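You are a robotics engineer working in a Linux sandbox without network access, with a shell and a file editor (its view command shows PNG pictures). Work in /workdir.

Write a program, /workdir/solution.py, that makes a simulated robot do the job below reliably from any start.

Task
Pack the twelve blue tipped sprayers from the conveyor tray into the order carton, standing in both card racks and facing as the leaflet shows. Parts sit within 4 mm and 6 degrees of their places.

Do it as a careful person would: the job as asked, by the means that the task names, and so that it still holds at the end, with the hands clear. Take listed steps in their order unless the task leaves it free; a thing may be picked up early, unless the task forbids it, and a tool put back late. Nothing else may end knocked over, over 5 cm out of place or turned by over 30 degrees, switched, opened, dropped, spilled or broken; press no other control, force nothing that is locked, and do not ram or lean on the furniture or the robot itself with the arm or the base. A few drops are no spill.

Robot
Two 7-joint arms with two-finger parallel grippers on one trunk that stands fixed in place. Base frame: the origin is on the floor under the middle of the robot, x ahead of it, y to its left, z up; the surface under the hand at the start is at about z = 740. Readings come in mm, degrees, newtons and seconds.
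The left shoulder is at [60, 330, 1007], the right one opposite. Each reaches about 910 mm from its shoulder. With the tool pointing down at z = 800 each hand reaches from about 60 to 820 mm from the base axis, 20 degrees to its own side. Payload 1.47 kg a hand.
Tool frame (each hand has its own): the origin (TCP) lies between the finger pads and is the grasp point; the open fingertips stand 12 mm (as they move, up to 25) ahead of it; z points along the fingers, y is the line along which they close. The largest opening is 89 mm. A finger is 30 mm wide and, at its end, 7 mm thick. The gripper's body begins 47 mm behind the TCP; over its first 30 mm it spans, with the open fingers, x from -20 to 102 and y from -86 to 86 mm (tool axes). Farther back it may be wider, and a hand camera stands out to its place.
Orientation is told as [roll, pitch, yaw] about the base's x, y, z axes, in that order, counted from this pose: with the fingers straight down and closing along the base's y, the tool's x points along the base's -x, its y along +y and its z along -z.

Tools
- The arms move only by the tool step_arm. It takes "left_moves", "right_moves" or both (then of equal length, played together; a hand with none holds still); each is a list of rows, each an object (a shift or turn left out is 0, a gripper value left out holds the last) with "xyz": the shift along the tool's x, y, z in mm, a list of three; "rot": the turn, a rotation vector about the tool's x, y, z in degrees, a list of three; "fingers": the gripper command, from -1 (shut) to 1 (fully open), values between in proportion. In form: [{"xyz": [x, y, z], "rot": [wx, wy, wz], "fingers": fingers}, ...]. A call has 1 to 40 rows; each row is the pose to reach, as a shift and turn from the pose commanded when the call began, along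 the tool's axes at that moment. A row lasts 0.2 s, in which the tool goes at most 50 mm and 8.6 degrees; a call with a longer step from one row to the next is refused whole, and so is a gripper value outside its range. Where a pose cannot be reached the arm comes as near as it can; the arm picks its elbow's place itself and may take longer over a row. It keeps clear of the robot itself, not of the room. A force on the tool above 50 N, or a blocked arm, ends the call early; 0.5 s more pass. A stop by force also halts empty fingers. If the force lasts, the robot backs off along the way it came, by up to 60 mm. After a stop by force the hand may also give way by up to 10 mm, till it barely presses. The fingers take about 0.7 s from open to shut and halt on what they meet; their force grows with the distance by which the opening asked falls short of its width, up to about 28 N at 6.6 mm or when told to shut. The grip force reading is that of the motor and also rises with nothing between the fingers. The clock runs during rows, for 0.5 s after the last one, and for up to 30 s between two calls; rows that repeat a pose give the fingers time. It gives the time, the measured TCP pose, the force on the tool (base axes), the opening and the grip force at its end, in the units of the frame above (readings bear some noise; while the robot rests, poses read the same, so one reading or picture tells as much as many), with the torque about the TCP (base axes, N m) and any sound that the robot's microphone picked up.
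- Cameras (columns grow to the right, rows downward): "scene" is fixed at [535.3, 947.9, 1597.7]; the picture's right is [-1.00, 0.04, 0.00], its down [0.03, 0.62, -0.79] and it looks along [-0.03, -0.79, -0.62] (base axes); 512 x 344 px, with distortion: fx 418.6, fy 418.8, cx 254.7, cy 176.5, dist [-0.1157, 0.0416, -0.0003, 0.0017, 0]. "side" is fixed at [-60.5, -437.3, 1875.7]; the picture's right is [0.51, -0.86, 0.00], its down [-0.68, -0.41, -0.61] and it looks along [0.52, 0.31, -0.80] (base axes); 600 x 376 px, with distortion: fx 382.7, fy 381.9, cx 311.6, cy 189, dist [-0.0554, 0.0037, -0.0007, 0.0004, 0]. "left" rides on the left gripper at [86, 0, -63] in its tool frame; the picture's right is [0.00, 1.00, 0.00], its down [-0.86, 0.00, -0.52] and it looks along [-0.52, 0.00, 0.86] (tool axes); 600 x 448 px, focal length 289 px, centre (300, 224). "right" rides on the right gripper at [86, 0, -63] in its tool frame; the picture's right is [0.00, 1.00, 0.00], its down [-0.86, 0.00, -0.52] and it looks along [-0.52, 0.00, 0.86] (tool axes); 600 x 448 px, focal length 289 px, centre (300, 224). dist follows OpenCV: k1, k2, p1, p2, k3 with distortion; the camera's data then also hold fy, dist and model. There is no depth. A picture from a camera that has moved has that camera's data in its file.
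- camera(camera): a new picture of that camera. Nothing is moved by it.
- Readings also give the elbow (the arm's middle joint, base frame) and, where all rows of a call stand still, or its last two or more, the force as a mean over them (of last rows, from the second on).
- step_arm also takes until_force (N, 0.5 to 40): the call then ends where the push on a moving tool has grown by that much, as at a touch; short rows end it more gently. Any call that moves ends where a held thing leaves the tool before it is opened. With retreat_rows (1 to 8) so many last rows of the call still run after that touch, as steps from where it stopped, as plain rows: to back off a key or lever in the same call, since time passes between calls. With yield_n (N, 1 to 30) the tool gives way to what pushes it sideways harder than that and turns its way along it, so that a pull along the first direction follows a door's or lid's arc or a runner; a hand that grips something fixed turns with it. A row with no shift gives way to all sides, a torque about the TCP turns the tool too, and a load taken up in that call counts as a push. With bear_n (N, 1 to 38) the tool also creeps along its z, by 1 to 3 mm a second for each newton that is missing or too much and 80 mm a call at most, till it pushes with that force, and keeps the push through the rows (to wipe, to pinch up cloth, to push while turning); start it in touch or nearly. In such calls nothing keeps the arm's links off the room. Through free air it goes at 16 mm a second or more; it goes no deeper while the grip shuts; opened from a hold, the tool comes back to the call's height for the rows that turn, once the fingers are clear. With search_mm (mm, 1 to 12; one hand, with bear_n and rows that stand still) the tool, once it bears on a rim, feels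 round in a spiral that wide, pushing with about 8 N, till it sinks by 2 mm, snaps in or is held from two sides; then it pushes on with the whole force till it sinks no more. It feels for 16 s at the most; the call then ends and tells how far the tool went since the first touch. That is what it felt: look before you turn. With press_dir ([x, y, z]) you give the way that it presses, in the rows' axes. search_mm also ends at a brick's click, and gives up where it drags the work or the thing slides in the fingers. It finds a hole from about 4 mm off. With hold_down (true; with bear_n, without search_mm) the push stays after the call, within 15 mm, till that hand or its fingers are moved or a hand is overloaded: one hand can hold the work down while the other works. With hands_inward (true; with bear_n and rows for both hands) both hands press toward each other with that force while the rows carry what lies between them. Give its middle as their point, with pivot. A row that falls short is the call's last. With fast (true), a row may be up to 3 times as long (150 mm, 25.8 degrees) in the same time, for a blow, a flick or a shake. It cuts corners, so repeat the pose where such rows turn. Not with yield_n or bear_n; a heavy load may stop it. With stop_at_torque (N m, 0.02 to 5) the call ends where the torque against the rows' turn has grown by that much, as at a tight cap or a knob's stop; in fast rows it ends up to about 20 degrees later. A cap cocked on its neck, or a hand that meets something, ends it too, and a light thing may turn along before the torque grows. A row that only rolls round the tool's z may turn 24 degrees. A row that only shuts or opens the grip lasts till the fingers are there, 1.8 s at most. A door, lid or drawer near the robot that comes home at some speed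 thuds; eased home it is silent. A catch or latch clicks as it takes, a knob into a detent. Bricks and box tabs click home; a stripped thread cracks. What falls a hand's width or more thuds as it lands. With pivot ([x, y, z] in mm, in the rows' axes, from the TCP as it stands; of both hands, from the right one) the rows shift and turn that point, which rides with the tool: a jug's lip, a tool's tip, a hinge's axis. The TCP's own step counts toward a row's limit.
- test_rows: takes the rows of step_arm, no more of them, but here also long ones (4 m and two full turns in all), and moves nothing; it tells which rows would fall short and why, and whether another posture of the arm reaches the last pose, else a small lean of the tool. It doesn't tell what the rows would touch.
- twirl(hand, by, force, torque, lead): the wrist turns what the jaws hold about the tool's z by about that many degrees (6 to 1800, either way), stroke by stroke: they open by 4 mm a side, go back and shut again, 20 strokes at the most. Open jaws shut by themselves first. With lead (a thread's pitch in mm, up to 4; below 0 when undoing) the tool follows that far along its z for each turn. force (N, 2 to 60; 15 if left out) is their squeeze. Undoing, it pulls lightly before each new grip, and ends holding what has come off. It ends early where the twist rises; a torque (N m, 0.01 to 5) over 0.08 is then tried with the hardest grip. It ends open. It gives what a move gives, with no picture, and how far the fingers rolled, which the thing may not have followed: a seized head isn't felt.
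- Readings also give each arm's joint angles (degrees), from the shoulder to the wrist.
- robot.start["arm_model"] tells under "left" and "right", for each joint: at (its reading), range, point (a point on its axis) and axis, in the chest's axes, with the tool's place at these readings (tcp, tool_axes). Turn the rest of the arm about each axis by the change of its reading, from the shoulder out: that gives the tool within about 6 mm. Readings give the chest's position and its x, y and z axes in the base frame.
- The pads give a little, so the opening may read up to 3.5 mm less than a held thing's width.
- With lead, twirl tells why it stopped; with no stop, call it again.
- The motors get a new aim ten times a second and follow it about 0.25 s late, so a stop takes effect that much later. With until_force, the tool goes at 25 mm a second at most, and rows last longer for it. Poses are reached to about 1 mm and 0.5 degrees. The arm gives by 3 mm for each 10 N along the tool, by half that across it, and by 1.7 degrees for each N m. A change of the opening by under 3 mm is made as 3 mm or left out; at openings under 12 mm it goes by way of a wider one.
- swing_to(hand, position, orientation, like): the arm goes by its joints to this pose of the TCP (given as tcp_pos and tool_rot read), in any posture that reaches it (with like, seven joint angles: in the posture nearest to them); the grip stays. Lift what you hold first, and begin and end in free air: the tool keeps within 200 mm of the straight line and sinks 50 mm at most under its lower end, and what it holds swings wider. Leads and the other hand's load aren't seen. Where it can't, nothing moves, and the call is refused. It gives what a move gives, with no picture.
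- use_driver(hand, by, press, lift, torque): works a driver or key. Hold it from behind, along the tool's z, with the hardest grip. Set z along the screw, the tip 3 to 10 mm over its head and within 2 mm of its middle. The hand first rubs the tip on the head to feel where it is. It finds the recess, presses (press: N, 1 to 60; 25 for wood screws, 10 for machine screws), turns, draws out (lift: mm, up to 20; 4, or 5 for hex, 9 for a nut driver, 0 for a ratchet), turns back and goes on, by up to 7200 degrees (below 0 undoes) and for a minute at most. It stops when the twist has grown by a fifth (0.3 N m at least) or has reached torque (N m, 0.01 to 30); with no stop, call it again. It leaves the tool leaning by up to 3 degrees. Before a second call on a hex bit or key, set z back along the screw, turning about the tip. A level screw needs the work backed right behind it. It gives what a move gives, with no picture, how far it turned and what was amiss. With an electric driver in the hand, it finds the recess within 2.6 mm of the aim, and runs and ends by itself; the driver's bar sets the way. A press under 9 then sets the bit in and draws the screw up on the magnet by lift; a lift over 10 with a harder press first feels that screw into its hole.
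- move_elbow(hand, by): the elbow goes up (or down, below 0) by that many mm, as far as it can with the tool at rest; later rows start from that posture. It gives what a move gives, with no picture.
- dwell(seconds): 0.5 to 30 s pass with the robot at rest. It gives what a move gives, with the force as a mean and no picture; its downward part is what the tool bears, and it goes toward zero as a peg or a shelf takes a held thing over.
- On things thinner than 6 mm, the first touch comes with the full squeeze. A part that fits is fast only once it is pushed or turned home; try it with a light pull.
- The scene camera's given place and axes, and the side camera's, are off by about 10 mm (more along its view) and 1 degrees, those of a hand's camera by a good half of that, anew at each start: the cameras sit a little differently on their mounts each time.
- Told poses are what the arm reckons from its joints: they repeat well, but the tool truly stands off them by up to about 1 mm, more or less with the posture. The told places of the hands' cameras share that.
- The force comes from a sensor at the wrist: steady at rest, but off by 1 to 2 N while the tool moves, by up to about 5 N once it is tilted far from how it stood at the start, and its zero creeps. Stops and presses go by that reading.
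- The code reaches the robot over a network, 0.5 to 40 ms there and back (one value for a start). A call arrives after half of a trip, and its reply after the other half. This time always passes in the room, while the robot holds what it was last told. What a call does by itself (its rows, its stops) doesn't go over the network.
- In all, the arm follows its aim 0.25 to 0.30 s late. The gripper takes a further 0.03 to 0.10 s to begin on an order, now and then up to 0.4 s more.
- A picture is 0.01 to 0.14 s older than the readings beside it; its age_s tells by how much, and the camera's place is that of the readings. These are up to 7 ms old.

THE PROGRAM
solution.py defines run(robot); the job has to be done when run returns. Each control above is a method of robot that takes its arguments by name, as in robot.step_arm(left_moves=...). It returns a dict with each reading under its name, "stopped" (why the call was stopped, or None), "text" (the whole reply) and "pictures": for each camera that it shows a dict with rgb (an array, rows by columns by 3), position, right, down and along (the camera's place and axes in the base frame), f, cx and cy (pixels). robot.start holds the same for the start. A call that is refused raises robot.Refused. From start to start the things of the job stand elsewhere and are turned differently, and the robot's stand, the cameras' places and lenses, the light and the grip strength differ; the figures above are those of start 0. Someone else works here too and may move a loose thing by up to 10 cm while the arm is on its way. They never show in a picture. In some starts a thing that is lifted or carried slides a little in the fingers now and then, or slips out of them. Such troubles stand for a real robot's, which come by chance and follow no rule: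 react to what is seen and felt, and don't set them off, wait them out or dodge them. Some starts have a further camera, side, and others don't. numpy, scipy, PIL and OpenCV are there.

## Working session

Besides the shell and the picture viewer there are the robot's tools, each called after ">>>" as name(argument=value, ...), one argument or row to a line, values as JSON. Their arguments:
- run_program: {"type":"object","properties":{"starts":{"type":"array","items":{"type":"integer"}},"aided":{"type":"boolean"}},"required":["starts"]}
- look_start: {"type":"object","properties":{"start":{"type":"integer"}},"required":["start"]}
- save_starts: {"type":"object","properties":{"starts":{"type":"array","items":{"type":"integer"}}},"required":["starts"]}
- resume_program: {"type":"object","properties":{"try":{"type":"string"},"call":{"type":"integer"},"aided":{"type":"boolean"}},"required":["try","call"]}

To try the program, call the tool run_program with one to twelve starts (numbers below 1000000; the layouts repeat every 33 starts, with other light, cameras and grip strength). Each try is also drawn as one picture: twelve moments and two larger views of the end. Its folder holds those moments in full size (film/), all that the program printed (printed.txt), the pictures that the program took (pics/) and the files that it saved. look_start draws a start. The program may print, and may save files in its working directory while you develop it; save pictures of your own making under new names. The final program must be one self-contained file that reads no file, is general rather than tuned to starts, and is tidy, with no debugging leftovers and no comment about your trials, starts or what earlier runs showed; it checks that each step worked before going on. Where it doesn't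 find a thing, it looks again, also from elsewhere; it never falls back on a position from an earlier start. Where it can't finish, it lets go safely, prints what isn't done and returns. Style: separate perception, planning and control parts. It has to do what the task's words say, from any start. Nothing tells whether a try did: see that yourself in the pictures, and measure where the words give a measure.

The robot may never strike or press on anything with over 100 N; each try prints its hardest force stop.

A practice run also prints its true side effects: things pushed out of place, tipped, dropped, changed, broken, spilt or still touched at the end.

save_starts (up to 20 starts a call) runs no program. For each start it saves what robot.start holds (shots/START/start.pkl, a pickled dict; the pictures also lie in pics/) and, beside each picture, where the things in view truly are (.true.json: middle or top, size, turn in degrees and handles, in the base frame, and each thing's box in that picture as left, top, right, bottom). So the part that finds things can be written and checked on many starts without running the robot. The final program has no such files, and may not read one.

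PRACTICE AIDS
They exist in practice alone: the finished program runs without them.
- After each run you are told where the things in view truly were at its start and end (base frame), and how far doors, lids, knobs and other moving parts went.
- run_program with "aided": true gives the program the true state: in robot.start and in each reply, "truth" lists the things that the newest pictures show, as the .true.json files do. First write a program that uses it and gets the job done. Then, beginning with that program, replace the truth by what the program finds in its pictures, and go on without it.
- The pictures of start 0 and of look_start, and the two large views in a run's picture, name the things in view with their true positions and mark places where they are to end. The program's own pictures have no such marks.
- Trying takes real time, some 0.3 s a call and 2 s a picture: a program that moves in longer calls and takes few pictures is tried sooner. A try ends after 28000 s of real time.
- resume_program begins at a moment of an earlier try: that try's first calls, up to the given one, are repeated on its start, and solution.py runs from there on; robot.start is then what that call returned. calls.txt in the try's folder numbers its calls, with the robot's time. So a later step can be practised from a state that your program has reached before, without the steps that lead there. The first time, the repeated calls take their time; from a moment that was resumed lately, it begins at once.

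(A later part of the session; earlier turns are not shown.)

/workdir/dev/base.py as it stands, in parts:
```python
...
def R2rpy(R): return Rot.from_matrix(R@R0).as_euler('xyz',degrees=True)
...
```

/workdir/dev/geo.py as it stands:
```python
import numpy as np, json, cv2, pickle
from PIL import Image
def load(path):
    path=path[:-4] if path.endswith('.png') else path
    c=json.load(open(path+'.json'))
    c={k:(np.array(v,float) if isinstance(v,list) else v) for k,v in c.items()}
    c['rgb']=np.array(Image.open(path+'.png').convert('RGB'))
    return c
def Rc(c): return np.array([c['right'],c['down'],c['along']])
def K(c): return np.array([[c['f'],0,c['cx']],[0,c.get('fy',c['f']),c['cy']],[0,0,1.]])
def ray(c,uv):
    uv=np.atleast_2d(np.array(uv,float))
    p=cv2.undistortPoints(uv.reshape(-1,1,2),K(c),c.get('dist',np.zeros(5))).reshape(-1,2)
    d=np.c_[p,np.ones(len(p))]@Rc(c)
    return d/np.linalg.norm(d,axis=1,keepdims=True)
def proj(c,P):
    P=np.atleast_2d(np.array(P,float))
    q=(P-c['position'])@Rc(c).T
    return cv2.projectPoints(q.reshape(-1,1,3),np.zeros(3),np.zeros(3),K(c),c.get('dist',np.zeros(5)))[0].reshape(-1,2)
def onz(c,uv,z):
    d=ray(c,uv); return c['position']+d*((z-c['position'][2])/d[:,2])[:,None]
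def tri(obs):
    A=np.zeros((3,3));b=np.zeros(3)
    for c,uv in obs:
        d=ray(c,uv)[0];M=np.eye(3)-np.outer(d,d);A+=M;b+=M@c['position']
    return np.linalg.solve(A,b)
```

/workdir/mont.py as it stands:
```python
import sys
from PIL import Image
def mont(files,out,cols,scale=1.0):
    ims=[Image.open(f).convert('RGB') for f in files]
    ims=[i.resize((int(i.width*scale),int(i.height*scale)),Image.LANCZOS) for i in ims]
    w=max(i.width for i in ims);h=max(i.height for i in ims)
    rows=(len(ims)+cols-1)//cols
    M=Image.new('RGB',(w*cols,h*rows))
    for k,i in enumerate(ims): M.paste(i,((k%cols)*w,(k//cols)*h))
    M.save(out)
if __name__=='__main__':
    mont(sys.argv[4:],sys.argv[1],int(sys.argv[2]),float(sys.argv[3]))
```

View /tmp/m1.png

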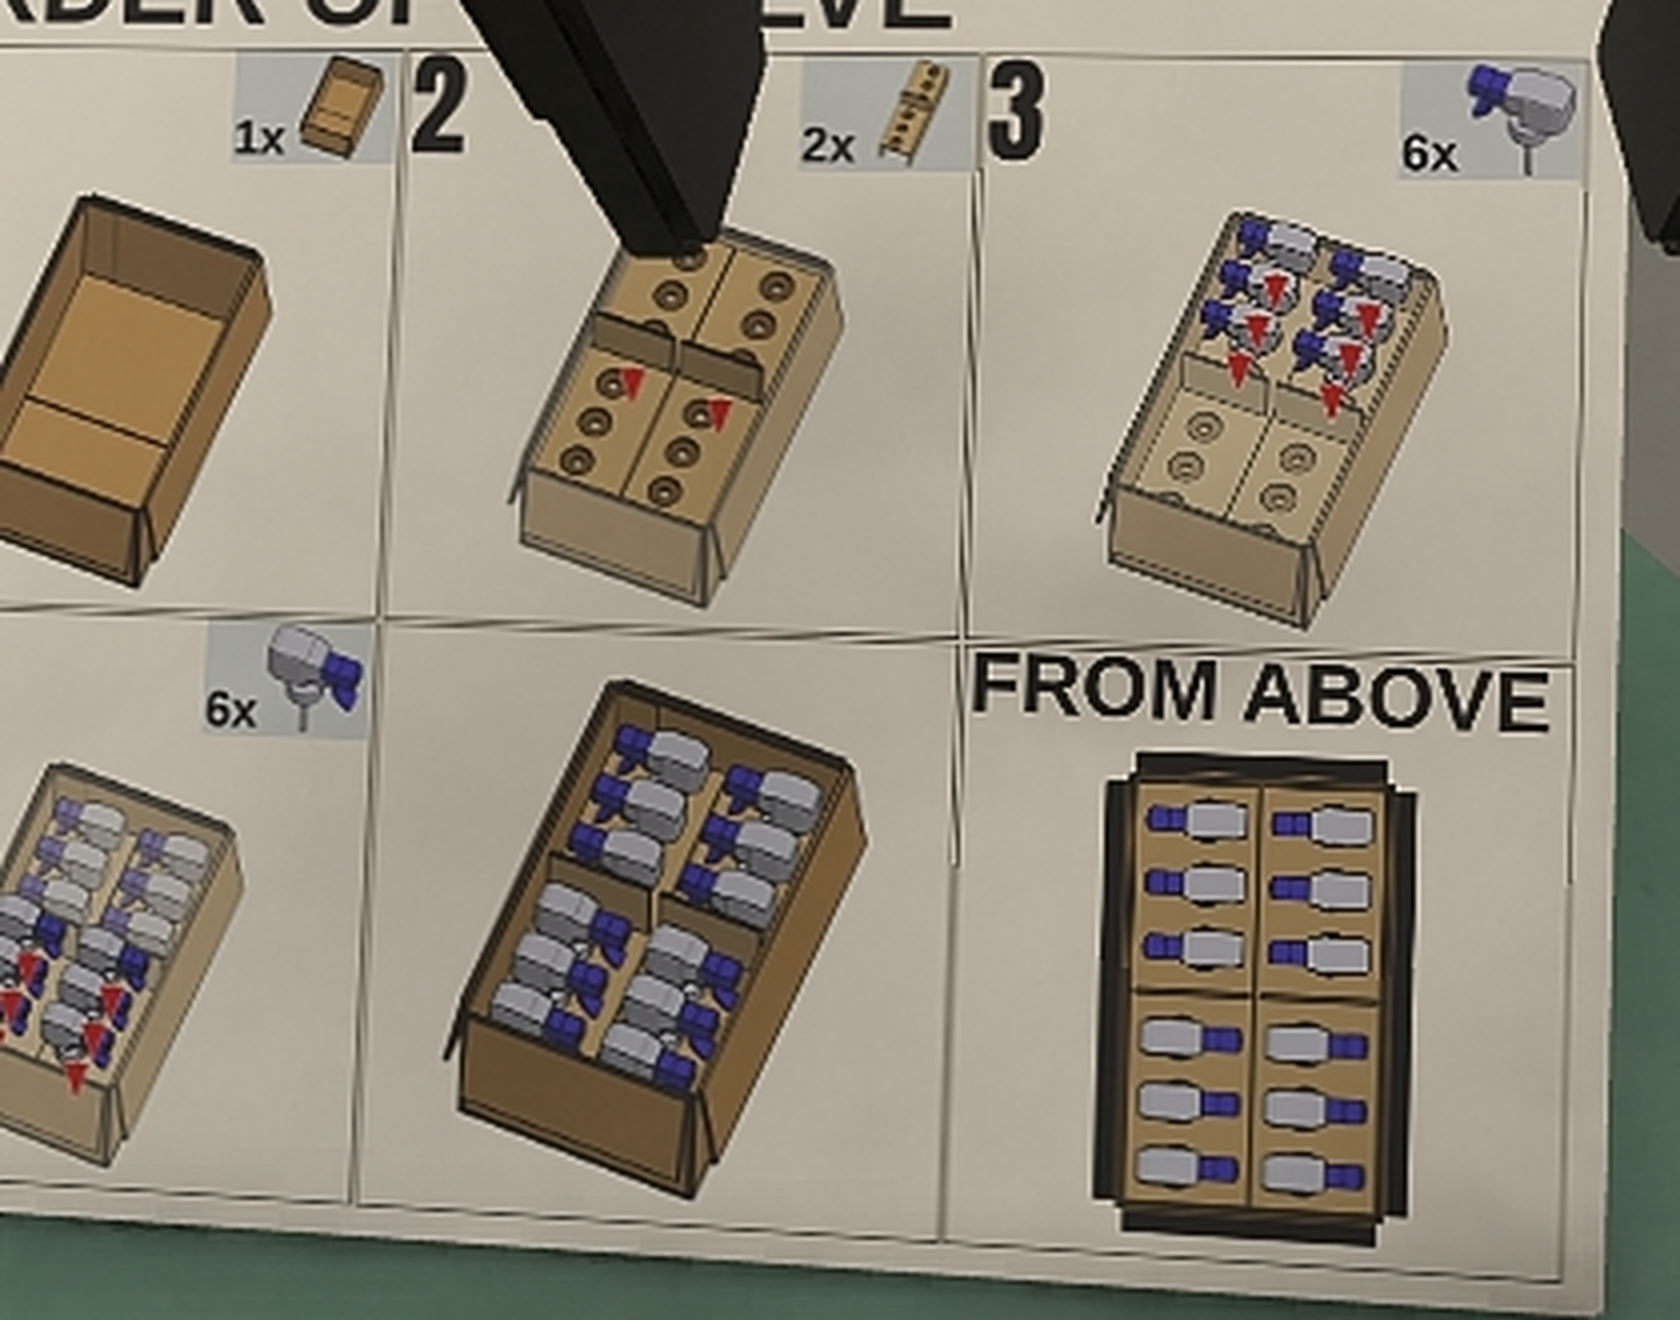

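View /tmp/m2.png

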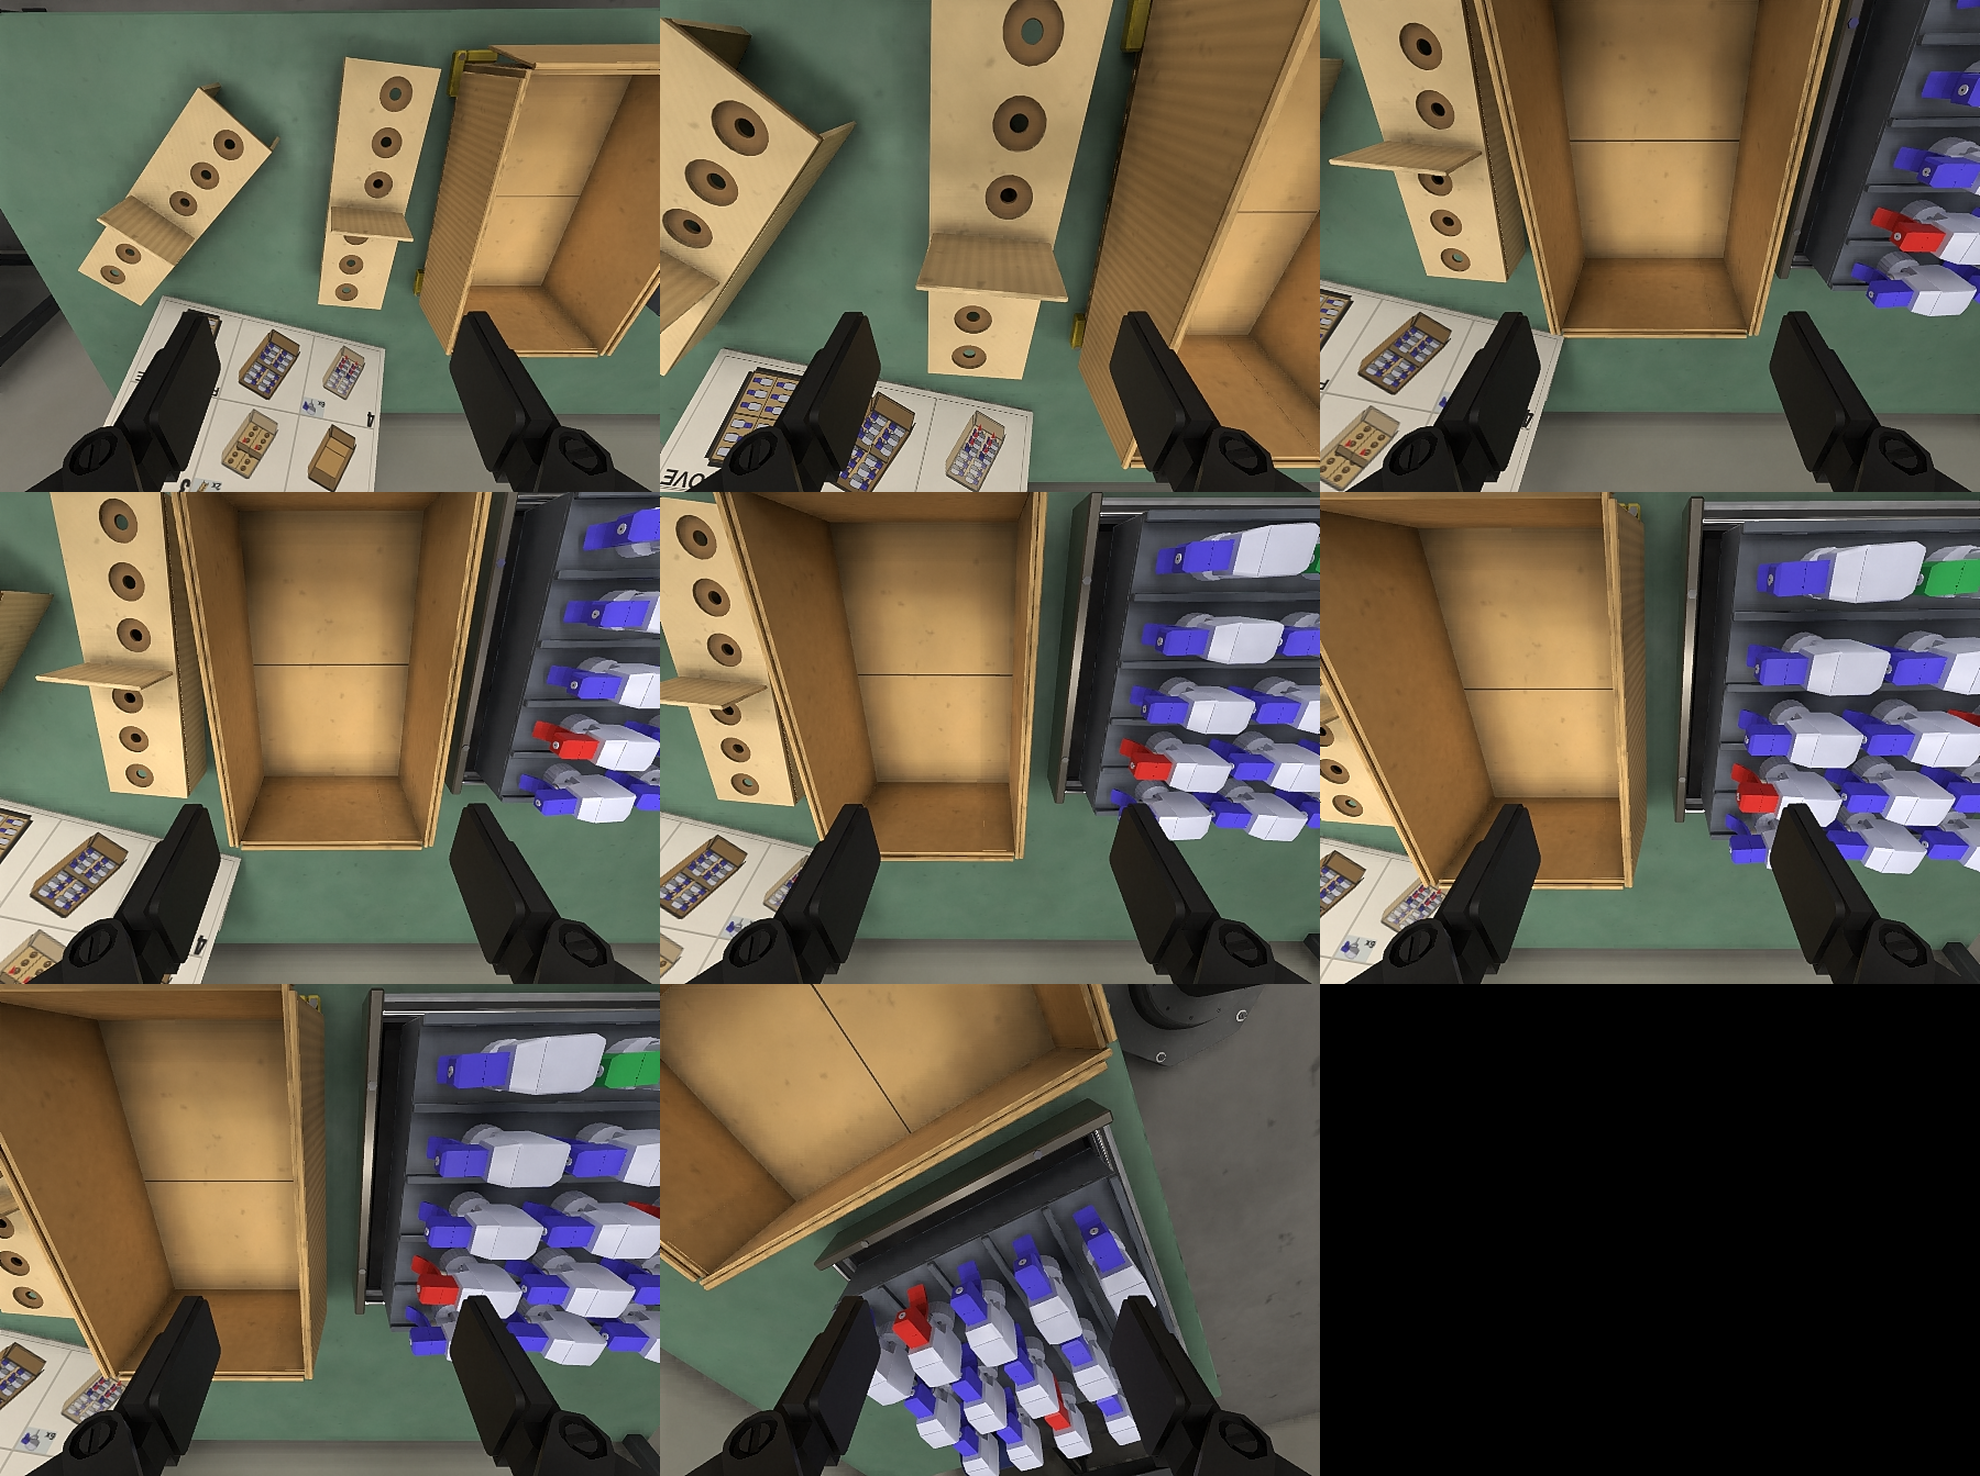

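```bash
cd /workdir; cat > dev/holes.py <<'E'
import sys; sys.path.insert(0,'dev')
from geo import *
from scipy.optimize import least_squares
def ellipses(c):
    rgb=c['rgb'].astype(float); g=rgb[...,0]*.3+rgb[...,1]*.4+rgb[...,2]*.3
    out=[]
    big=cv2.resize(g,None,fx=4,fy=4,interpolation=cv2.INTER_CUBIC)
    m=(big>150).astype(np.uint8)
    cs,h=cv2.findContours(m,cv2.RETR_CCOMP,cv2.CHAIN_APPROX_NONE)
    for k,cn in enumerate(cs):
        if h[0,k,3]<0 or len(cn)<150: continue
        (x,y),(a,b),t=cv2.fitEllipse(cn)
        if abs(cv2.contourArea(cn)/(np.pi*a*b/4)-1)<.02: out.append((cn[:,0,:]+.5)/4-.5)
    return out
if __name__=='__main__':
  for f in ['000','019','021','025','027']:
    c=load(f'runs/002_start0/pics/{f}_right')
    print(f,c['position'])
    for z in [818]:
        for e in ellipses(c):
            P=onz(c,e,z)[:,:2]; A=np.c_[2*P,np.ones(len(P))]; s=np.linalg.lstsq(A,(P**2).sum(1),rcond=None)[0]
            print('   ',np.round(s[:2],1),round(2*np.sqrt(s[2]+s[0]**2+s[1]**2),1))
E
python3 dev/holes.py
```

```text
000 [ 344.7 -167.6 1133.5]
    [ 610.  -562.2] 32.1
    [ 576.4 -530.3] 32.0
    [ 542.8 -498.4] 31.9
    [ 587.1 -337.4] 32.4
    [ 540.8 -332.5] 32.2
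    [ 494.5 -327.6] 32.1
019 [ 463.2 -399.4 1162.2]
    [ 719.5 -693.6] 32.4
    [ 685.8 -661.5] 32.2
    [ 581.7 -541.3] 32.6
    [ 547.8 -509. ] 32.5
    [ 748.6 -378.4] 32.6
    [ 702.1 -373.6] 32.6
    [ 592.1 -346.3] 33.0
    [ 545.4 -341.3] 32.8
    [ 498.7 -336.5] 32.8
021 [ 513.  -359.2 1013.3]
    [ 744.5 -378.2] 31.8
    [ 699.2 -373.4] 31.8
    [ 614.4 -567.7] 31.5
    [ 581.6 -536.4] 31.5
    [ 548.6 -505. ] 31.5
025 [ 554.1 -151.  1113.1]
    [ 751. -369.] 32.1
    [ 704.8 -364.1] 32.1
    [ 549.4 -332.5] 32.4
027 [ 561.5 -149.4 1139.2]
    [ 751.2 -369.5] 32.0
    [ 704.8 -364.7] 32.0
    [ 595.2 -337.8] 32.3
    [ 548.8 -332.9] 32.3
    [ 502.5 -328. ] 32.4
```

```bash
cd /workdir; cat > dev/kin.py <<'E'
import numpy as np
from scipy.spatial.transform import Rotation as Rot
def rodr(a,t):
    K=np.array([[0,-a[2],a[1]],[a[2],0,-a[0]],[-a[1],a[0],0]])
    return np.eye(3)+np.sin(t)*K+(1-np.cos(t))*K@K
class Chain:
    def __init__(s,start,hand):
        m=start['arm_model'][hand]
        C=np.array(start['chest axes']).T;o=np.array(start['chest position'])
        s.q0=np.array(m['at']);s.lim=np.array(m['range'])
        s.pt=np.array(m['point'])@C.T+o;s.ax=np.array(m['axis'])@C.T
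        s.ax/=np.linalg.norm(s.ax,axis=1,keepdims=True)
        s.tcp=C@np.array(m['tcp'])+o;s.R=C@np.array(m['tool_axes']).T
    def fk(s,q):
        R=np.eye(3);t=np.zeros(3);P=[];A=[]
        for i in range(7):
            P.append(R@s.pt[i]+t);A.append(R@s.ax[i])
            r=rodr(s.ax[i],np.radians(q[i]-s.q0[i]))
            t=t+R@(s.pt[i]-r@s.pt[i]);R=R@r
        return R@s.tcp+t,R@s.R,np.array(P),np.array(A)
E
python3 -c "
import sys,pickle; sys.path.insert(0,'dev')
from kin import *
from base import *
np.set_printoptions(precision=2,suppress=True)
for st in (0,5):
  d=pickle.load(open(f'shots/{st}/start.pkl','rb'))
  for h in ('left','right'):
    c=Chain(d,h)
    p,R,P,A=c.fk(np.zeros(7));print(h,p,R,P,A,sep='\n')
d=pickle.load(open(f'shots/0/start.pkl','rb'))
c=Chain(d,'right')
p,R,P,A=c.fk([175.3, -81.9, -58.5, 69.1, -92.9, 122.6, -175.5]);print(p,R2rpy(R),P)
"
cat > dev/reach.py <<'E'
import numpy as np
S={'left':np.array([60,330,1007.]),'right':np.array([60,-330,1007.])}
def ext(h,p,lx,ly):
    # lx: wrist toward -x (deg), ly: wrist toward +y
    z=-np.array([-np.sin(np.radians(lx)),np.cos(np.radians(lx))*np.sin(np.radians(ly)),np.cos(np.radians(lx))*np.cos(np.radians(ly))])
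    v=np.array(p)-247*z-S[h];a=v@z;r=np.sqrt(v@v-a*a)
    return np.hypot(r-76,a)
if __name__=='__main__':
  for cx,cy in [(585,0),(585,-200),(635,-150),(685,-50),(685,-100),(535,0)]:
    print('carton',cx,cy)
    for dx in (124,78,32,-32):
      for dy in (48,-48):
        s=''
        for h in S:
          sg=1 if h=='left' else -1
          s+=f' {h}:'
          for ly in (0,15,30,45):
            need=next((lx for lx in range(0,60) if ext(h,(cx+dx,cy+dy,875),lx,sg*ly)<640),99)
            s+=f' {need:2d}'
        print('   ',dx,dy,s)
E
python3 dev/reach.py
```

```text
left
[ -40.93  330.16 1889.22]
[[-1. -0.  0.]
 [ 0. -1. -0.]
 [ 0. -0.  1.]]
[[  60.    330.1  1007.  ]
 [  60.    330.1  1007.  ]
 [  60.05  330.08 1299.96]
 [ 112.51  330.06 1299.98]
 [  35.04  330.08 1642.48]
 [  35.04  330.08 1642.48]
 [ -40.93  330.14 1739.42]]
[[ 0.  0. -1.]
 [ 0.  1.  0.]
 [-0. -0. -1.]
 [-0.  1. -0.]
 [-0. -0. -1.]
 [-0.  1. -0.]
 [-0.  0. -1.]]
right
[ -41.08 -329.96 1889.34]
[[-1.  0. -0.]
 [-0. -1. -0.]
 [-0. -0.  1.]]
[[  60.   -329.9  1007.  ]
 [  60.   -329.9  1007.  ]
 [  59.97 -329.89 1300.  ]
 [ 112.47 -329.86 1300.02]
 [  34.97 -329.9  1642.58]
 [  34.97 -329.9  1642.58]
 [ -41.02 -329.91 1739.54]]
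[[ 0.  0.  1.]
 [-0.  1.  0.]
 [-0. -0.  1.]
 [-0.  1.  0.]
 [-0. -0.  1.]
 [-0.  1.  0.]
 [-0. -0.  1.]]
left
[ -41.45  329.97 1889.28]
[[-1.  0. -0.]
 [-0. -1.  0.]
 [-0.  0.  1.]]
[[  59.67  330.02 1007.  ]
 [  59.67  330.02 1007.  ]
 [  59.72  330.04 1300.01]
 [ 112.12  330.13 1299.99]
 [  34.51  330.01 1642.48]
 [  34.51  330.01 1642.48]
 [ -41.49  329.99 1739.48]]
[[ 0.  0. -1.]
 [-0.  1.  0.]
 [ 0.  0. -1.]
 [-0.  1. -0.]
 [ 0. -0. -1.]
 [-0.  1. -0.]
 [ 0. -0. -1.]]
right
[ -40.97 -330.   1889.27]
[[-1.  0.  0.]
 [-0. -1. -0.]
 [ 0. -0.  1.]]
[[  59.93 -329.98 1007.  ]
 [  59.93 -329.98 1007.  ]
 [  59.96 -329.9  1299.98]
 [ 112.5  -329.97 1300.02]
 [  35.11 -329.95 1642.52]
 [  35.11 -329.95 1642.52]
 [ -40.93 -330.03 1739.47]]
[[ 0.  0.  1.]
 [-0.  1.  0.]
 [ 0.  0.  1.]
 [-0.  1. -0.]
 [ 0. -0.  1.]
 [-0.  1. -0.]
 [ 0. -0.  1.]]
[ 567.82   -5.29 1006.89] [ 0.55  0.4  61.52] [[  60.   -329.9  1007.  ]
 [  60.   -329.9  1007.  ]
 [ 349.11 -353.67 1048.25]
 [ 348.93 -308.77 1075.44]
 [ 539.91  -74.32 1254.1 ]
 [ 539.91  -74.32 1254.1 ]
 [ 569.64   -5.03 1156.68]]
carton 585 0
    124 48  left:  1  0  0  0 right: 12  4  0  0
    124 -48  left: 12  4  0  0 right:  1  0  0  0
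    78 48  left:  0  0  0  0 right:  2  0  0  0
    78 -48  left:  2  0  0  0 right:  0  0  0  0
    32 48  left:  0  0  0  0 right:  0  0  0  0
    32 -48  left:  0  0  0  0 right:  0  0  0  0
    -32 48  left:  0  0  0  0 right:  0  0  0  0
    -32 -48  left:  0  0  0  0 right:  0  0  0  0
carton 585 -200
    124 48  left: 32 20 10  2 right:  0  0  0  0
    124 -48  left: 99 99 37 23 right:  0  0  0  0
    78 48  left: 20  8  0  0 right:  0  0  0  0
    78 -48  left: 53 33 17  6 right:  0  0  0  0
    32 48  left: 10  0  0  0 right:  0  0  0  0
    32 -48  left: 36 18  4  0 right:  0  0  0  0
    -32 48  left:  0  0  0  0 right:  0  0  0  0
    -32 -48  left: 20  2  0  0 right:  0  0  0  0
carton 635 -150
    124 48  left: 35 25 16 10 right:  7  3  0  0
    124 -48  left: 99 99 43 30 right:  2  0  0  0
    78 48  left: 22 12  4  0 right:  0  0  0  0
    78 -48  left: 49 33 20 11 right:  0  0  0  0
    32 48  left: 11  1  0  0 right:  0  0  0  0
    32 -48  left: 33 19  7  0 right:  0  0  0  0
    -32 48  left:  0  0  0  0 right:  0  0  0  0
    -32 -48  left: 17  2  0  0 right:  0  0  0  0
carton 685 -50
    124 48  left: 31 24 18 14 right: 31 24 18 14
    124 -48  left: 54 43 33 26 right: 20 15 12  9
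    78 48  left: 19 12  6  2 right: 18 11  6  2
    78 -48  left: 35 25 17 10 right:  9  4  1  0
    32 48  left:  8  1  0  0 right:  8  1  0  0
    32 -48  left: 23 12  4  0 right:  0  0  0  0
    -32 48  left:  0  0  0  0 right:  0  0  0  0
    -32 -48  left:  8  0  0  0 right:  0  0  0  0
carton 685 -100
    124 48  left: 40 32 24 19 right: 24 18 14 11
    124 -48  left: 99 99 99 50 right: 16 12 10  9
    78 48  left: 26 18 11  6 right: 13  7  3  0
    78 -48  left: 50 37 26 18 right:  5  2  0  0
    32 48  left: 15  6  0  0 right:  2  0  0  0
    32 -48  left: 34 21 11  4 right:  0  0  0  0
    -32 48  left:  0  0  0  0 right:  0  0  0  0
    -32 -48  left: 17  5  0  0 right:  0  0  0  0
carton 535 0
    124 48  left:  0  0  0  0 right:  1  0  0  0
    124 -48  left:  1  0  0  0 right:  0  0  0  0
    78 48  left:  0  0  0  0 right:  0  0  0  0
    78 -48  left:  0  0  0  0 right:  0  0  0  0
    32 48  left:  0  0  0  0 right:  0  0  0  0
    32 -48  left:  0  0  0  0 right:  0  0  0  0
    -32 48  left:  0  0  0  0 right:  0  0  0  0
    -32 -48  left:  0  0  0  0 right:  0  0  0  0
```

```bash
cd /workdir; cat > dev/base.py <<'E'
import numpy as np
from scipy.spatial.transform import Rotation as Rot
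R0=np.diag([-1.,1.,-1.])
def rpy2R(r): return Rot.from_euler('xyz',r,degrees=True).as_matrix()@R0
def R2rpy(R): return Rot.from_matrix(R@R0).as_euler('xyz',degrees=True)
def rot(ax,d): return Rot.from_euler(ax,d,degrees=True).as_matrix()
def ori(yaw,ly=0,lx=0):
    "ly: wrist leans toward +y; lx: wrist leans toward -x"
    return rot('y',-lx)@rot('x',-ly)@rot('z',yaw)@R0
CAM=np.array([86.,0,-63])
def fw(w): return float(np.clip(2*w/89-1,-1,1))
class Arm:
    def __init__(s,robot,hand):
        s.robot=robot;s.hand=hand;s.last=robot.start
        s.cp=s.p;s.cR=s.R
    @property
    def p(s): return np.array(s.last[s.hand+'_tcp_pos'],float)
    @property
    def R(s): return rpy2R(s.last[s.hand+'_tool_rot'])
    def rows(s,p,R,fingers=None,mm=45,deg=8):
        d=s.cR.T@(np.array(p,float)-s.cp);w=Rot.from_matrix(s.cR.T@R).as_rotvec(degrees=True)
        n=int(max(1,np.ceil(np.linalg.norm(d)/mm),np.ceil(np.linalg.norm(w)/deg)))
        rows=[{'xyz':(d*k/n).tolist(),'rot':(w*k/n).tolist()} for k in range(1,n+1)]
        if fingers is not None:
            for r in rows: r['fingers']=fingers
        return rows
    def rep(s,tag,p=None):
        l=s.last;h=s.hand
        extra=[x for x in l['text'].split('\n') if not any(x.startswith(k) for k in ('t:','left_','right_','chest','left joints','right joints'))]
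        print(h[0],tag,'' if p is None else np.round(p,1),'->',l[h+'_tcp_pos'],l[h+'_tool_rot'],'F',l[h+'_force'],'T',l[h+'_wrist_torque'],'op',l[h+'_opening'],l[h+'_gripper_force'],'q',np.round(l[h+'_joint angles']).astype(int).tolist(),l['stopped'],'t',l['t'],extra)
    def go(s,p,R=None,fingers=None,mm=45,deg=8,hold=0,**kw):
        R=s.cR if R is None else R
        rows=s.rows(p,R,fingers,mm,deg)
        rows+=[rows[-1]]*hold
        s.last=s.robot.step_arm(**{s.hand+'_moves':rows},**kw)
        s.cp,s.cR=np.array(p,float),R
        if s.last['stopped'] or 'out of reach' in s.last['text']: s.cp,s.cR=s.p,s.R
        s.rep('go',p)
        return s.last
    def grip(s,w):
        s.last=s.robot.step_arm(**{s.hand+'_moves':[{'fingers':fw(w)}]});s.rep('grip %g'%w)
    def swing(s,p,R,like=None):
        kw={} if like is None else {'like':list(map(float,like))}
        s.last=s.robot.swing_to(hand=s.hand,position=list(map(float,p)),orientation=R2rpy(R).tolist(),**kw)
        s.cp,s.cR=np.array(p,float),R
        s.rep('swing',p)
    def pic(s,cam=None):
        cam=cam or s.hand
        r=s.robot.camera(camera=cam);s.truth=r.get('truth')
        return r['pictures'][cam]
def show(truth,near=None,r=60,name=''):
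    for t in truth or []:
        if name in t['name'] and (near is None or np.linalg.norm(np.array(t['centre'][:2])-near[:2])<r): print('     truth',{k:v for k,v in t.items() if k!='box'})
E
cat dev/base.py > solution.py; cat >> solution.py <<'E'
def run(robot):
    l=Arm(robot,'left');r=Arm(robot,'right')
    l.go([480,300,1050],ori(-90),fingers=fw(48))
    l.pic()
    l.go([514,83,1000],ori(-90));l.pic()
    l.go([514,90,950],ori(-90));l.pic()
    l.go([514,92,902],ori(-90),mm=15);l.pic()
    l.grip(0);l.pic();show(l.truth,l.p,30)
    l.go([514,92,1020],mm=20);l.pic();show(l.truth,l.p,30)
    l.go([480,50,1100]);l.pic()
    # right camera looks along +y
    r.swing([480,-100,1130],rot('x',60)@ori(90));r.pic();show(r.truth,l.p,30)
    r.go([480,-60,1100],rot('x',60)@ori(90));r.pic()
    l.go([480,70,1100],ori(-135));r.pic()
    l.go([480,70,1100],ori(-180));r.pic();show(r.truth,l.p,30)
    l.go([480,70,1100],ori(-225));r.pic()
    l.go([480,70,1100],ori(-270));r.pic()
    r.go([480,-150,1130]);r.pic()
E
```

```text
(no output)
```

>>> run_program(
  starts=[0],
  aided=true,
)

```text
start 0: the program ran to its end; ended at 27 s after 28 calls; force stops 0; side effects: feed sprayer is still touched; picture: runs/003_start0/film.png
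truly, at the start (base frame, mm): card rack middle [626.0, -359.0, 809.0], turned -96.0 degrees; blue tipped short sprayer middle [512.0, 257.0, 850.0], turned -94.0 degrees; blue tipped short sprayer middle [568.0, 257.0, 850.0], turned -87.0 degrees; blue tipped short sprayer middle [677.0, 258.0, 850.0], turned -91.0 degrees; blue tipped short sprayer middle [732.0, 259.0, 850.0], turned -93.0 degrees; blue tipped short sprayer middle [568.0, 170.0, 850.0], turned -88.0 degrees; blue tipped short sprayer middle [623.0, 171.0, 850.0], turned -90.0 degrees; card rack middle [635.0, -612.0, 809.0], turned -134.0 degrees; blue tipped short sprayer middle [678.0, 171.0, 850.0], turned -92.0 degrees; blue tipped short sprayer middle [733.0, 172.0, 850.0], turned -94.0 degrees; blue tipped short sprayer middle [514.0, 83.0, 850.0], turned -87.0 degrees; blue tipped short sprayer middle [569.0, 83.0, 850.0], turned -89.0 degrees; blue tipped short sprayer middle [624.0, 84.0, 850.0], turned -91.0 degrees; blue tipped short sprayer middle [734.0, 85.0, 850.0], turned -86.0 degrees; order carton near flap middle [462.0, -150.0, 837.0], turned to 172.0 degrees (shut -90.0, open 172.0); order carton right flap middle [635.0, -260.0, 842.0], turned to 172.0 degrees (shut -90.0, open 172.0)
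truly, at the end (base frame, mm): card rack middle [626.0, -359.0, 809.0], turned -96.0 degrees; blue tipped short sprayer middle [512.0, 257.0, 850.0], turned -94.0 degrees; blue tipped short sprayer middle [568.0, 257.0, 850.0], turned -87.0 degrees; blue tipped short sprayer middle [677.0, 258.0, 850.0], turned -91.0 degrees; blue tipped short sprayer middle [732.0, 259.0, 850.0], turned -93.0 degrees; blue tipped short sprayer middle [568.0, 170.0, 850.0], turned -88.0 degrees; blue tipped short sprayer middle [623.0, 171.0, 850.0], turned -90.0 degrees; card rack middle [635.0, -612.0, 809.0], turned -134.0 degrees; blue tipped short sprayer middle [678.0, 171.0, 850.0], turned -92.0 degrees; blue tipped short sprayer middle [733.0, 172.0, 850.0], turned -94.0 degrees; blue tipped short sprayer middle [480.0, 79.0, 1049.0], turned 90.0 degrees; blue tipped short sprayer middle [569.0, 83.0, 850.0], turned -89.0 degrees; blue tipped short sprayer middle [624.0, 84.0, 850.0], turned -91.0 degrees; blue tipped short sprayer middle [734.0, 85.0, 850.0], turned -86.0 degrees; green tipped short sprayer middle [514.0, 170.0, 850.0], turned -86.0 degrees; red tipped short sprayer middle [678.0, 84.0, 850.0], turned -93.0 degrees
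truly, parts that move: order carton near flap turns from -90 (shut) to 172 (open) degrees: 172 at the start, 172 to 172 on the way, 172 at the end; order carton right flap turns from -90 (shut) to 172 (open) degrees: 172 at the start, 172 to 172 on the way, 172 at the end
 t 5.7 []
l go [514  92 902] -> [514.0, 92.0, 902.3] [-0.1, 0.1, -90.1] F [-0.5, -0.1, 0.1] T [0.02, -0.07, 0.0] op 47.5 0.0 q [-3, 14, 33, 113, -9, 56, 124] None t 7.0 []
l grip 0  -> [513.9, 92.1, 901.9] [-0.1, 0.1, -90.1] F [-0.5, 0.0, -0.3] T [-0.01, -0.07, 0.0] op 28.1 28.3 q [-3, 14, 33, 113, -9, 56, 124] None t 8.2 []
     truth {'name': 'blue tipped short sprayer', 'centre': [514.0, 84.0, 850.0], 'size': [76.0, 31.0, 125.0], 'yaw': -91.0, 'tilt': 0, 'foot_top_z': [788.0, 913.0]}
l go [ 514   92 1020] -> [513.8, 92.2, 1019.9] [0.0, 0.1, -90.1] F [-0.1, -0.1, -0.6] T [0.02, -0.02, -0.01] op 28.1 27.5 q [-3, 8, 33, 100, -5, 73, 121] None t 9.9 []
     truth {'name': 'blue tipped short sprayer', 'centre': [514.0, 84.0, 968.0], 'size': [76.0, 31.0, 125.0], 'yaw': -90.0, 'tilt': 0, 'foot_top_z': [906.0, 1031.0]}
l go [ 480   50 1100] -> [479.8, 50.3, 1099.7] [0.0, 0.1, -90.1] F [0.2, 0.1, -0.2] T [-0.02, 0.03, 0.0] op 28.1 28.0 q [1, 7, 36, 88, -4, 86, 127] None t 11.9 []
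r swing [ 480 -100 1130] -> [479.9, -100.2, 1129.5] [-0.3, -59.9, 90.3] F [0.0, -0.1, -0.8] T [0.12, 0.01, -0.01] op 88.8 0.2 q [6, -11, -2, 119, 62, 77, 76] None t 16.9 []
     truth {'name': 'blue tipped short sprayer', 'centre': [480.0, 41.0, 1048.0], 'size': [76.0, 31.0, 125.0], 'yaw': -90.0, 'tilt': 0, 'foot_top_z': [985.0, 1111.0]}
r go [ 480  -60 1100] -> [479.8, -60.3, 1099.9] [-0.2, -59.9, 90.2] F [-0.5, -0.6, -0.6] T [0.11, -0.03, -0.07] op 88.8 0.1 q [9, -9, 2, 122, 65, 70, 74] None t 17.9 []
l go [ 480   70 1100] -> [480.5, 70.3, 1099.3] [0.0, 0.1, -134.9] F [0.0, -0.4, -0.7] T [0.05, -0.01, 0.0] op 28.1 27.5 q [-2, 4, 36, 91, -3, 86, 79] None t 19.6 []
l go [ 480   70 1100] -> [480.1, 70.0, 1099.1] [0.0, 0.1, -179.8] F [-0.5, 0.3, -0.4] T [-0.04, -0.07, -0.01] op 28.1 27.8 q [-3, 4, 36, 91, -3, 85, 34] None t 21.4 []
     truth {'name': 'blue tipped short sprayer', 'centre': [471.0, 70.0, 1048.0], 'size': [76.0, 31.0, 125.0], 'yaw': 180.0, 'tilt': 0, 'foot_top_z': [985.0, 1110.0]}
l go [ 480   70 1100] -> [480.1, 69.9, 1100.4] [0.0, 0.1, 135.1] F [-0.5, -0.1, -0.4] T [0.01, -0.07, 0.0] op 28.1 28.0 q [-4, 4, 37, 91, -3, 86, -11] None t 23.9 []
l go [ 480   70 1100] -> [480.1, 69.8, 1100.1] [-0.1, 0.1, 89.9] F [0.1, 0.0, -0.7] T [0.0, 0.02, -0.01] op 28.1 27.6 q [-5, 4, 38, 91, -3, 85, -56] None t 25.7 []
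r go [ 480 -150 1130] -> [479.8, -149.7, 1129.8] [-0.4, -59.9, 90.3] F [-0.2, -0.2, -0.4] T [0.06, -0.01, -0.04] op 88.8 0.0 q [3, -11, -6, 119, 59, 83, 73] None t 26.8 []
```

```bash
cd /workdir; ls runs/003_start0/pics/*.png | xargs -n1 basename | tr '\n' ' '; python3 mont.py /tmp/m1.png 3 1 $(ls runs/003_start0/pics/*_left.png | tail -n +2 | head -6); python3 mont.py /tmp/m2.png 3 1 $(ls runs/003_start0/pics/*_right.png | tail -n +3 | head -6)
```

```text
000_left.png 000_right.png 000_scene.png 000_side.png 002_left.png 004_left.png 007_left.png 009_left.png 011_left.png 013_left.png 016_left.png 019_right.png 021_right.png 023_right.png 025_right.png 028_right.png 030_right.png 032_right.png 
```

View /tmp/m1.png

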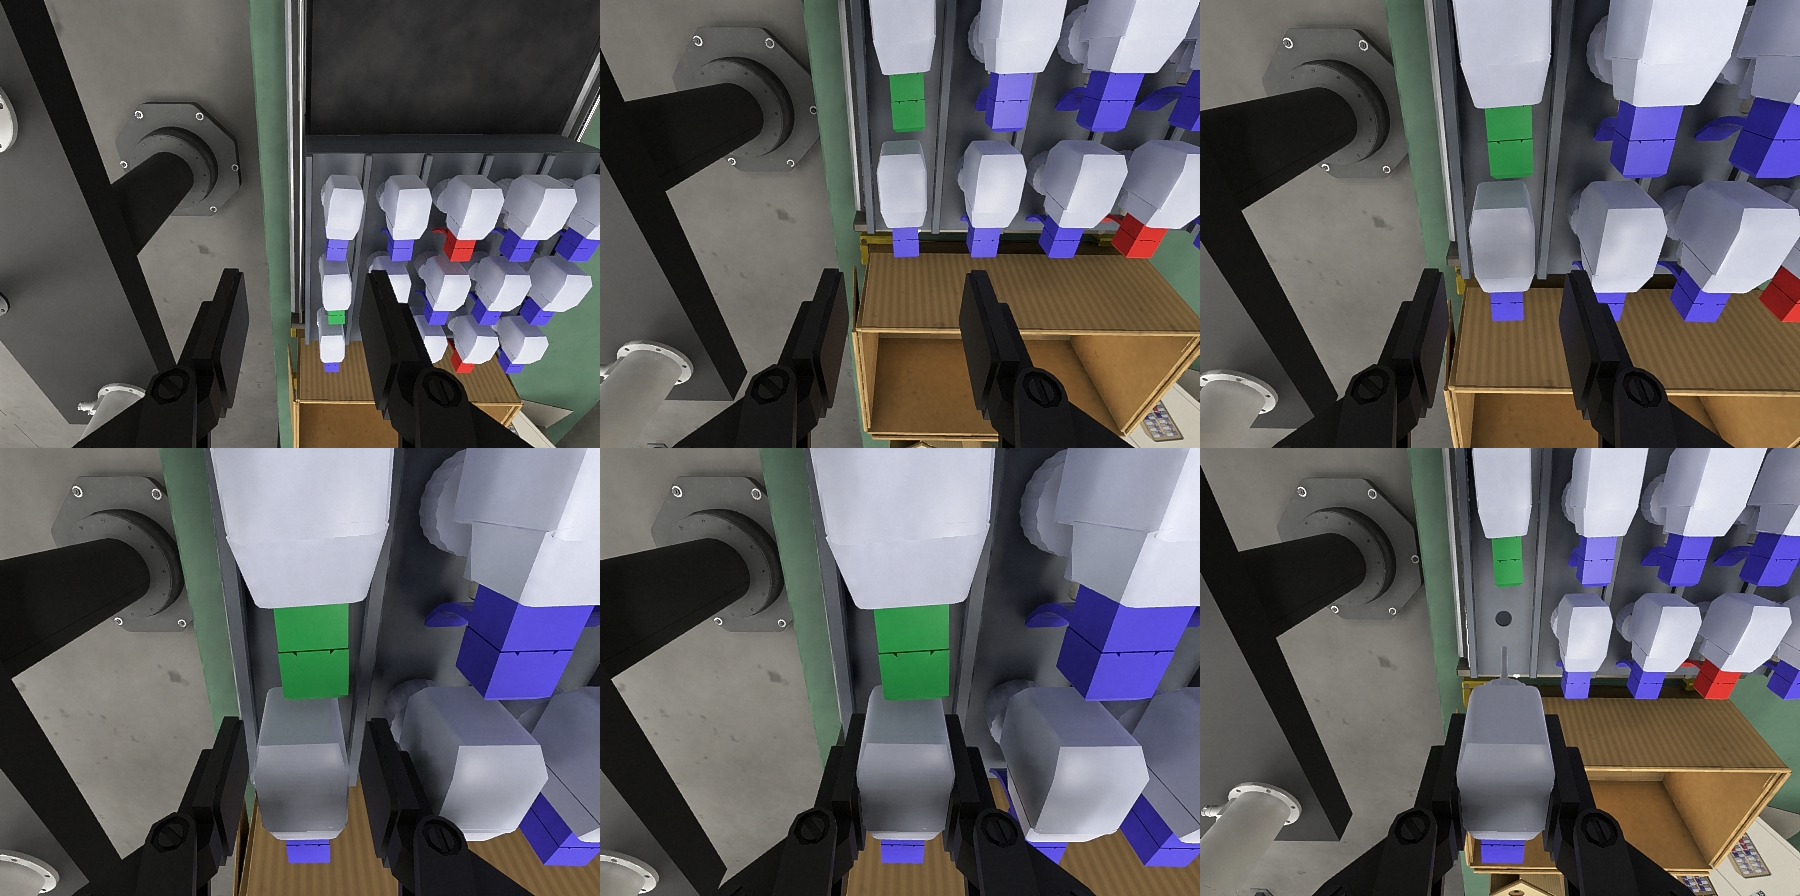

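View /tmp/m2.png

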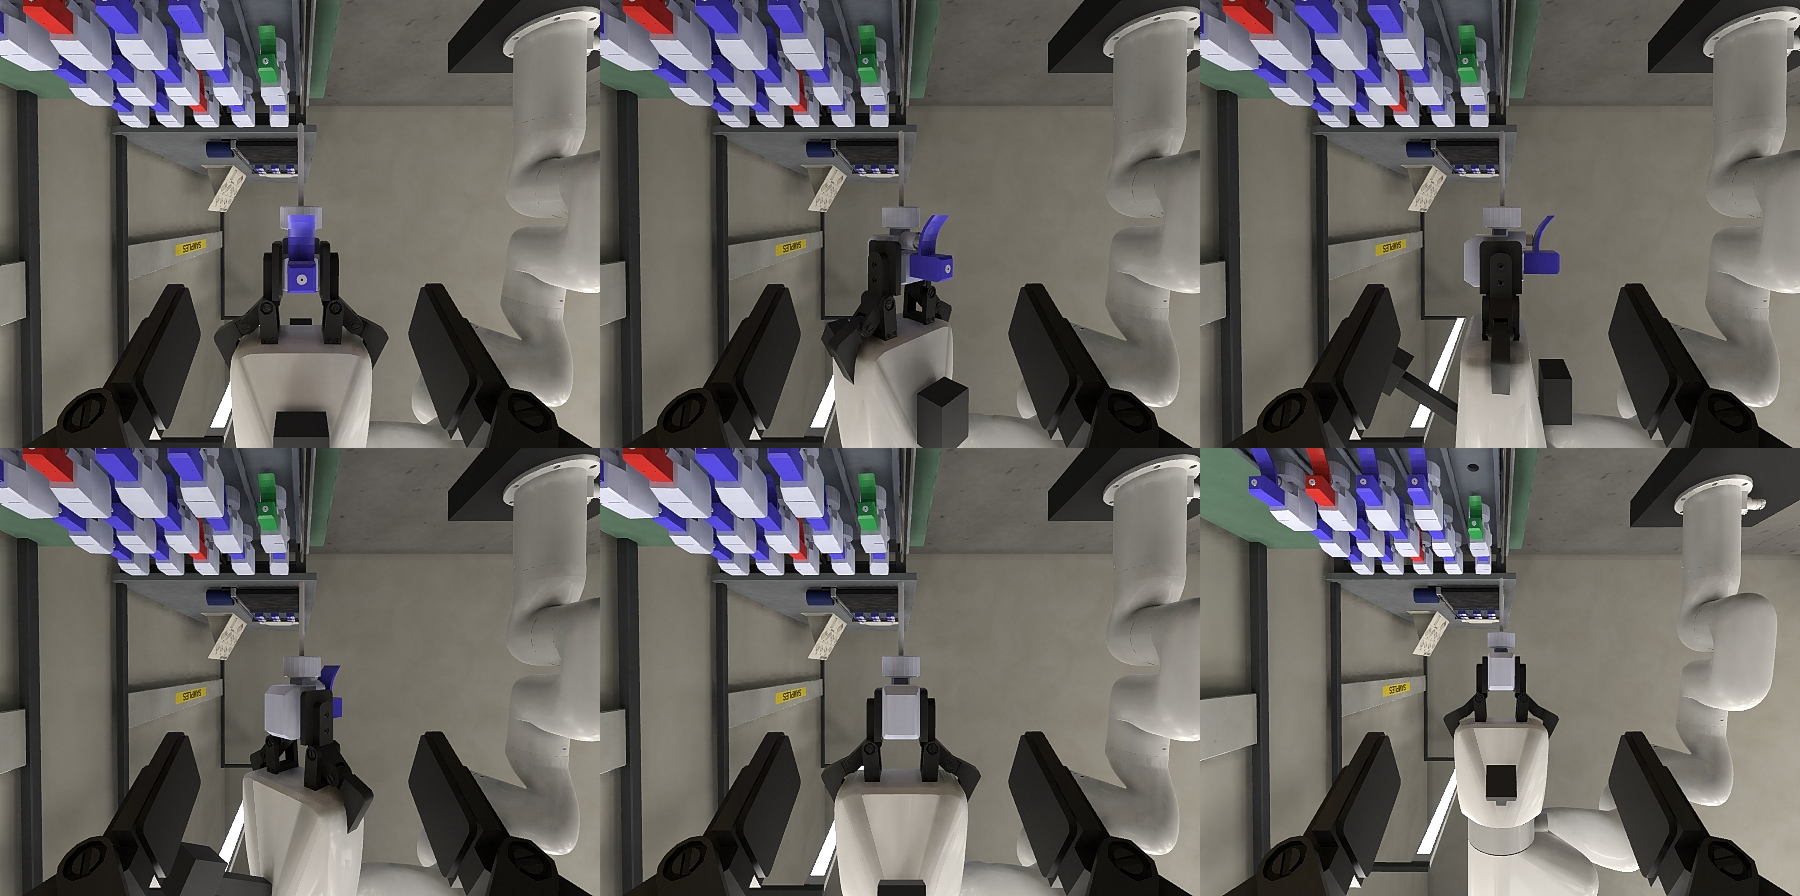

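```bash
cd /workdir; cat > dev/rect.py <<'E'
import sys; sys.path.insert(0,'dev')
from geo import *
def rect(c,o,u,v,ur,vr,s=5,grid=10):
    us=np.arange(ur[0],ur[1],1/s);vs=np.arange(vr[1],vr[0],-1/s)
    U,V=np.meshgrid(us,vs)
    P=np.array(o)+U[...,None]*np.array(u)+V[...,None]*np.array(v)
    q=(P-c['position'])@Rc(c).T
    if 'dist' in c: uv=proj(c,P.reshape(-1,3)).reshape(*U.shape,2)
    else: uv=q[...,:2]/q[...,2:]*c['f']+[c['cx'],c['cy']]
    im=cv2.remap(c['rgb'],uv[...,0].astype('f4'),uv[...,1].astype('f4'),cv2.INTER_CUBIC)
    im=(255*(im/255.)**.7).astype(np.uint8)
    if grid:
        ov=im.copy()
        for a in range(int(np.ceil(ur[0]/grid))*grid,ur[1],grid):
            x=int((a-ur[0])*s);cv2.line(ov,(x,0),(x,im.shape[0]),(255,255,0),1);cv2.putText(im,str(a),(x+1,12),0,.35,(255,0,0))
        for a in range(int(np.ceil(vr[0]/grid))*grid,vr[1],grid):
            y=int((vr[1]-a)*s);cv2.line(ov,(0,y),(im.shape[1],y),(255,255,0),1);cv2.putText(im,str(a),(0,y-1),0,.35,(255,0,0))
        im=cv2.addWeighted(im,.75,ov,.25,0)
    return im
E
python3 -c "
import sys; sys.path.insert(0,'dev')
from rect import *
a=rect(load('runs/003_start0/pics/025_right'),(480.1,70,1099.1),(1,0,0),(0,0,1),(-70,110),(-125,110),4)
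b=rect(load('runs/003_start0/pics/030_right'),(480.1,69.8,1100.1),(1,0,0),(0,0,1),(-90,90),(-125,110),4)
Image.fromarray(np.hstack([a,b])).save('/tmp/m1.png')
print(load('runs/003_start0/pics/025_right')['position'])
"
```

```text
[ 479.  -158.1 1057.6]
```

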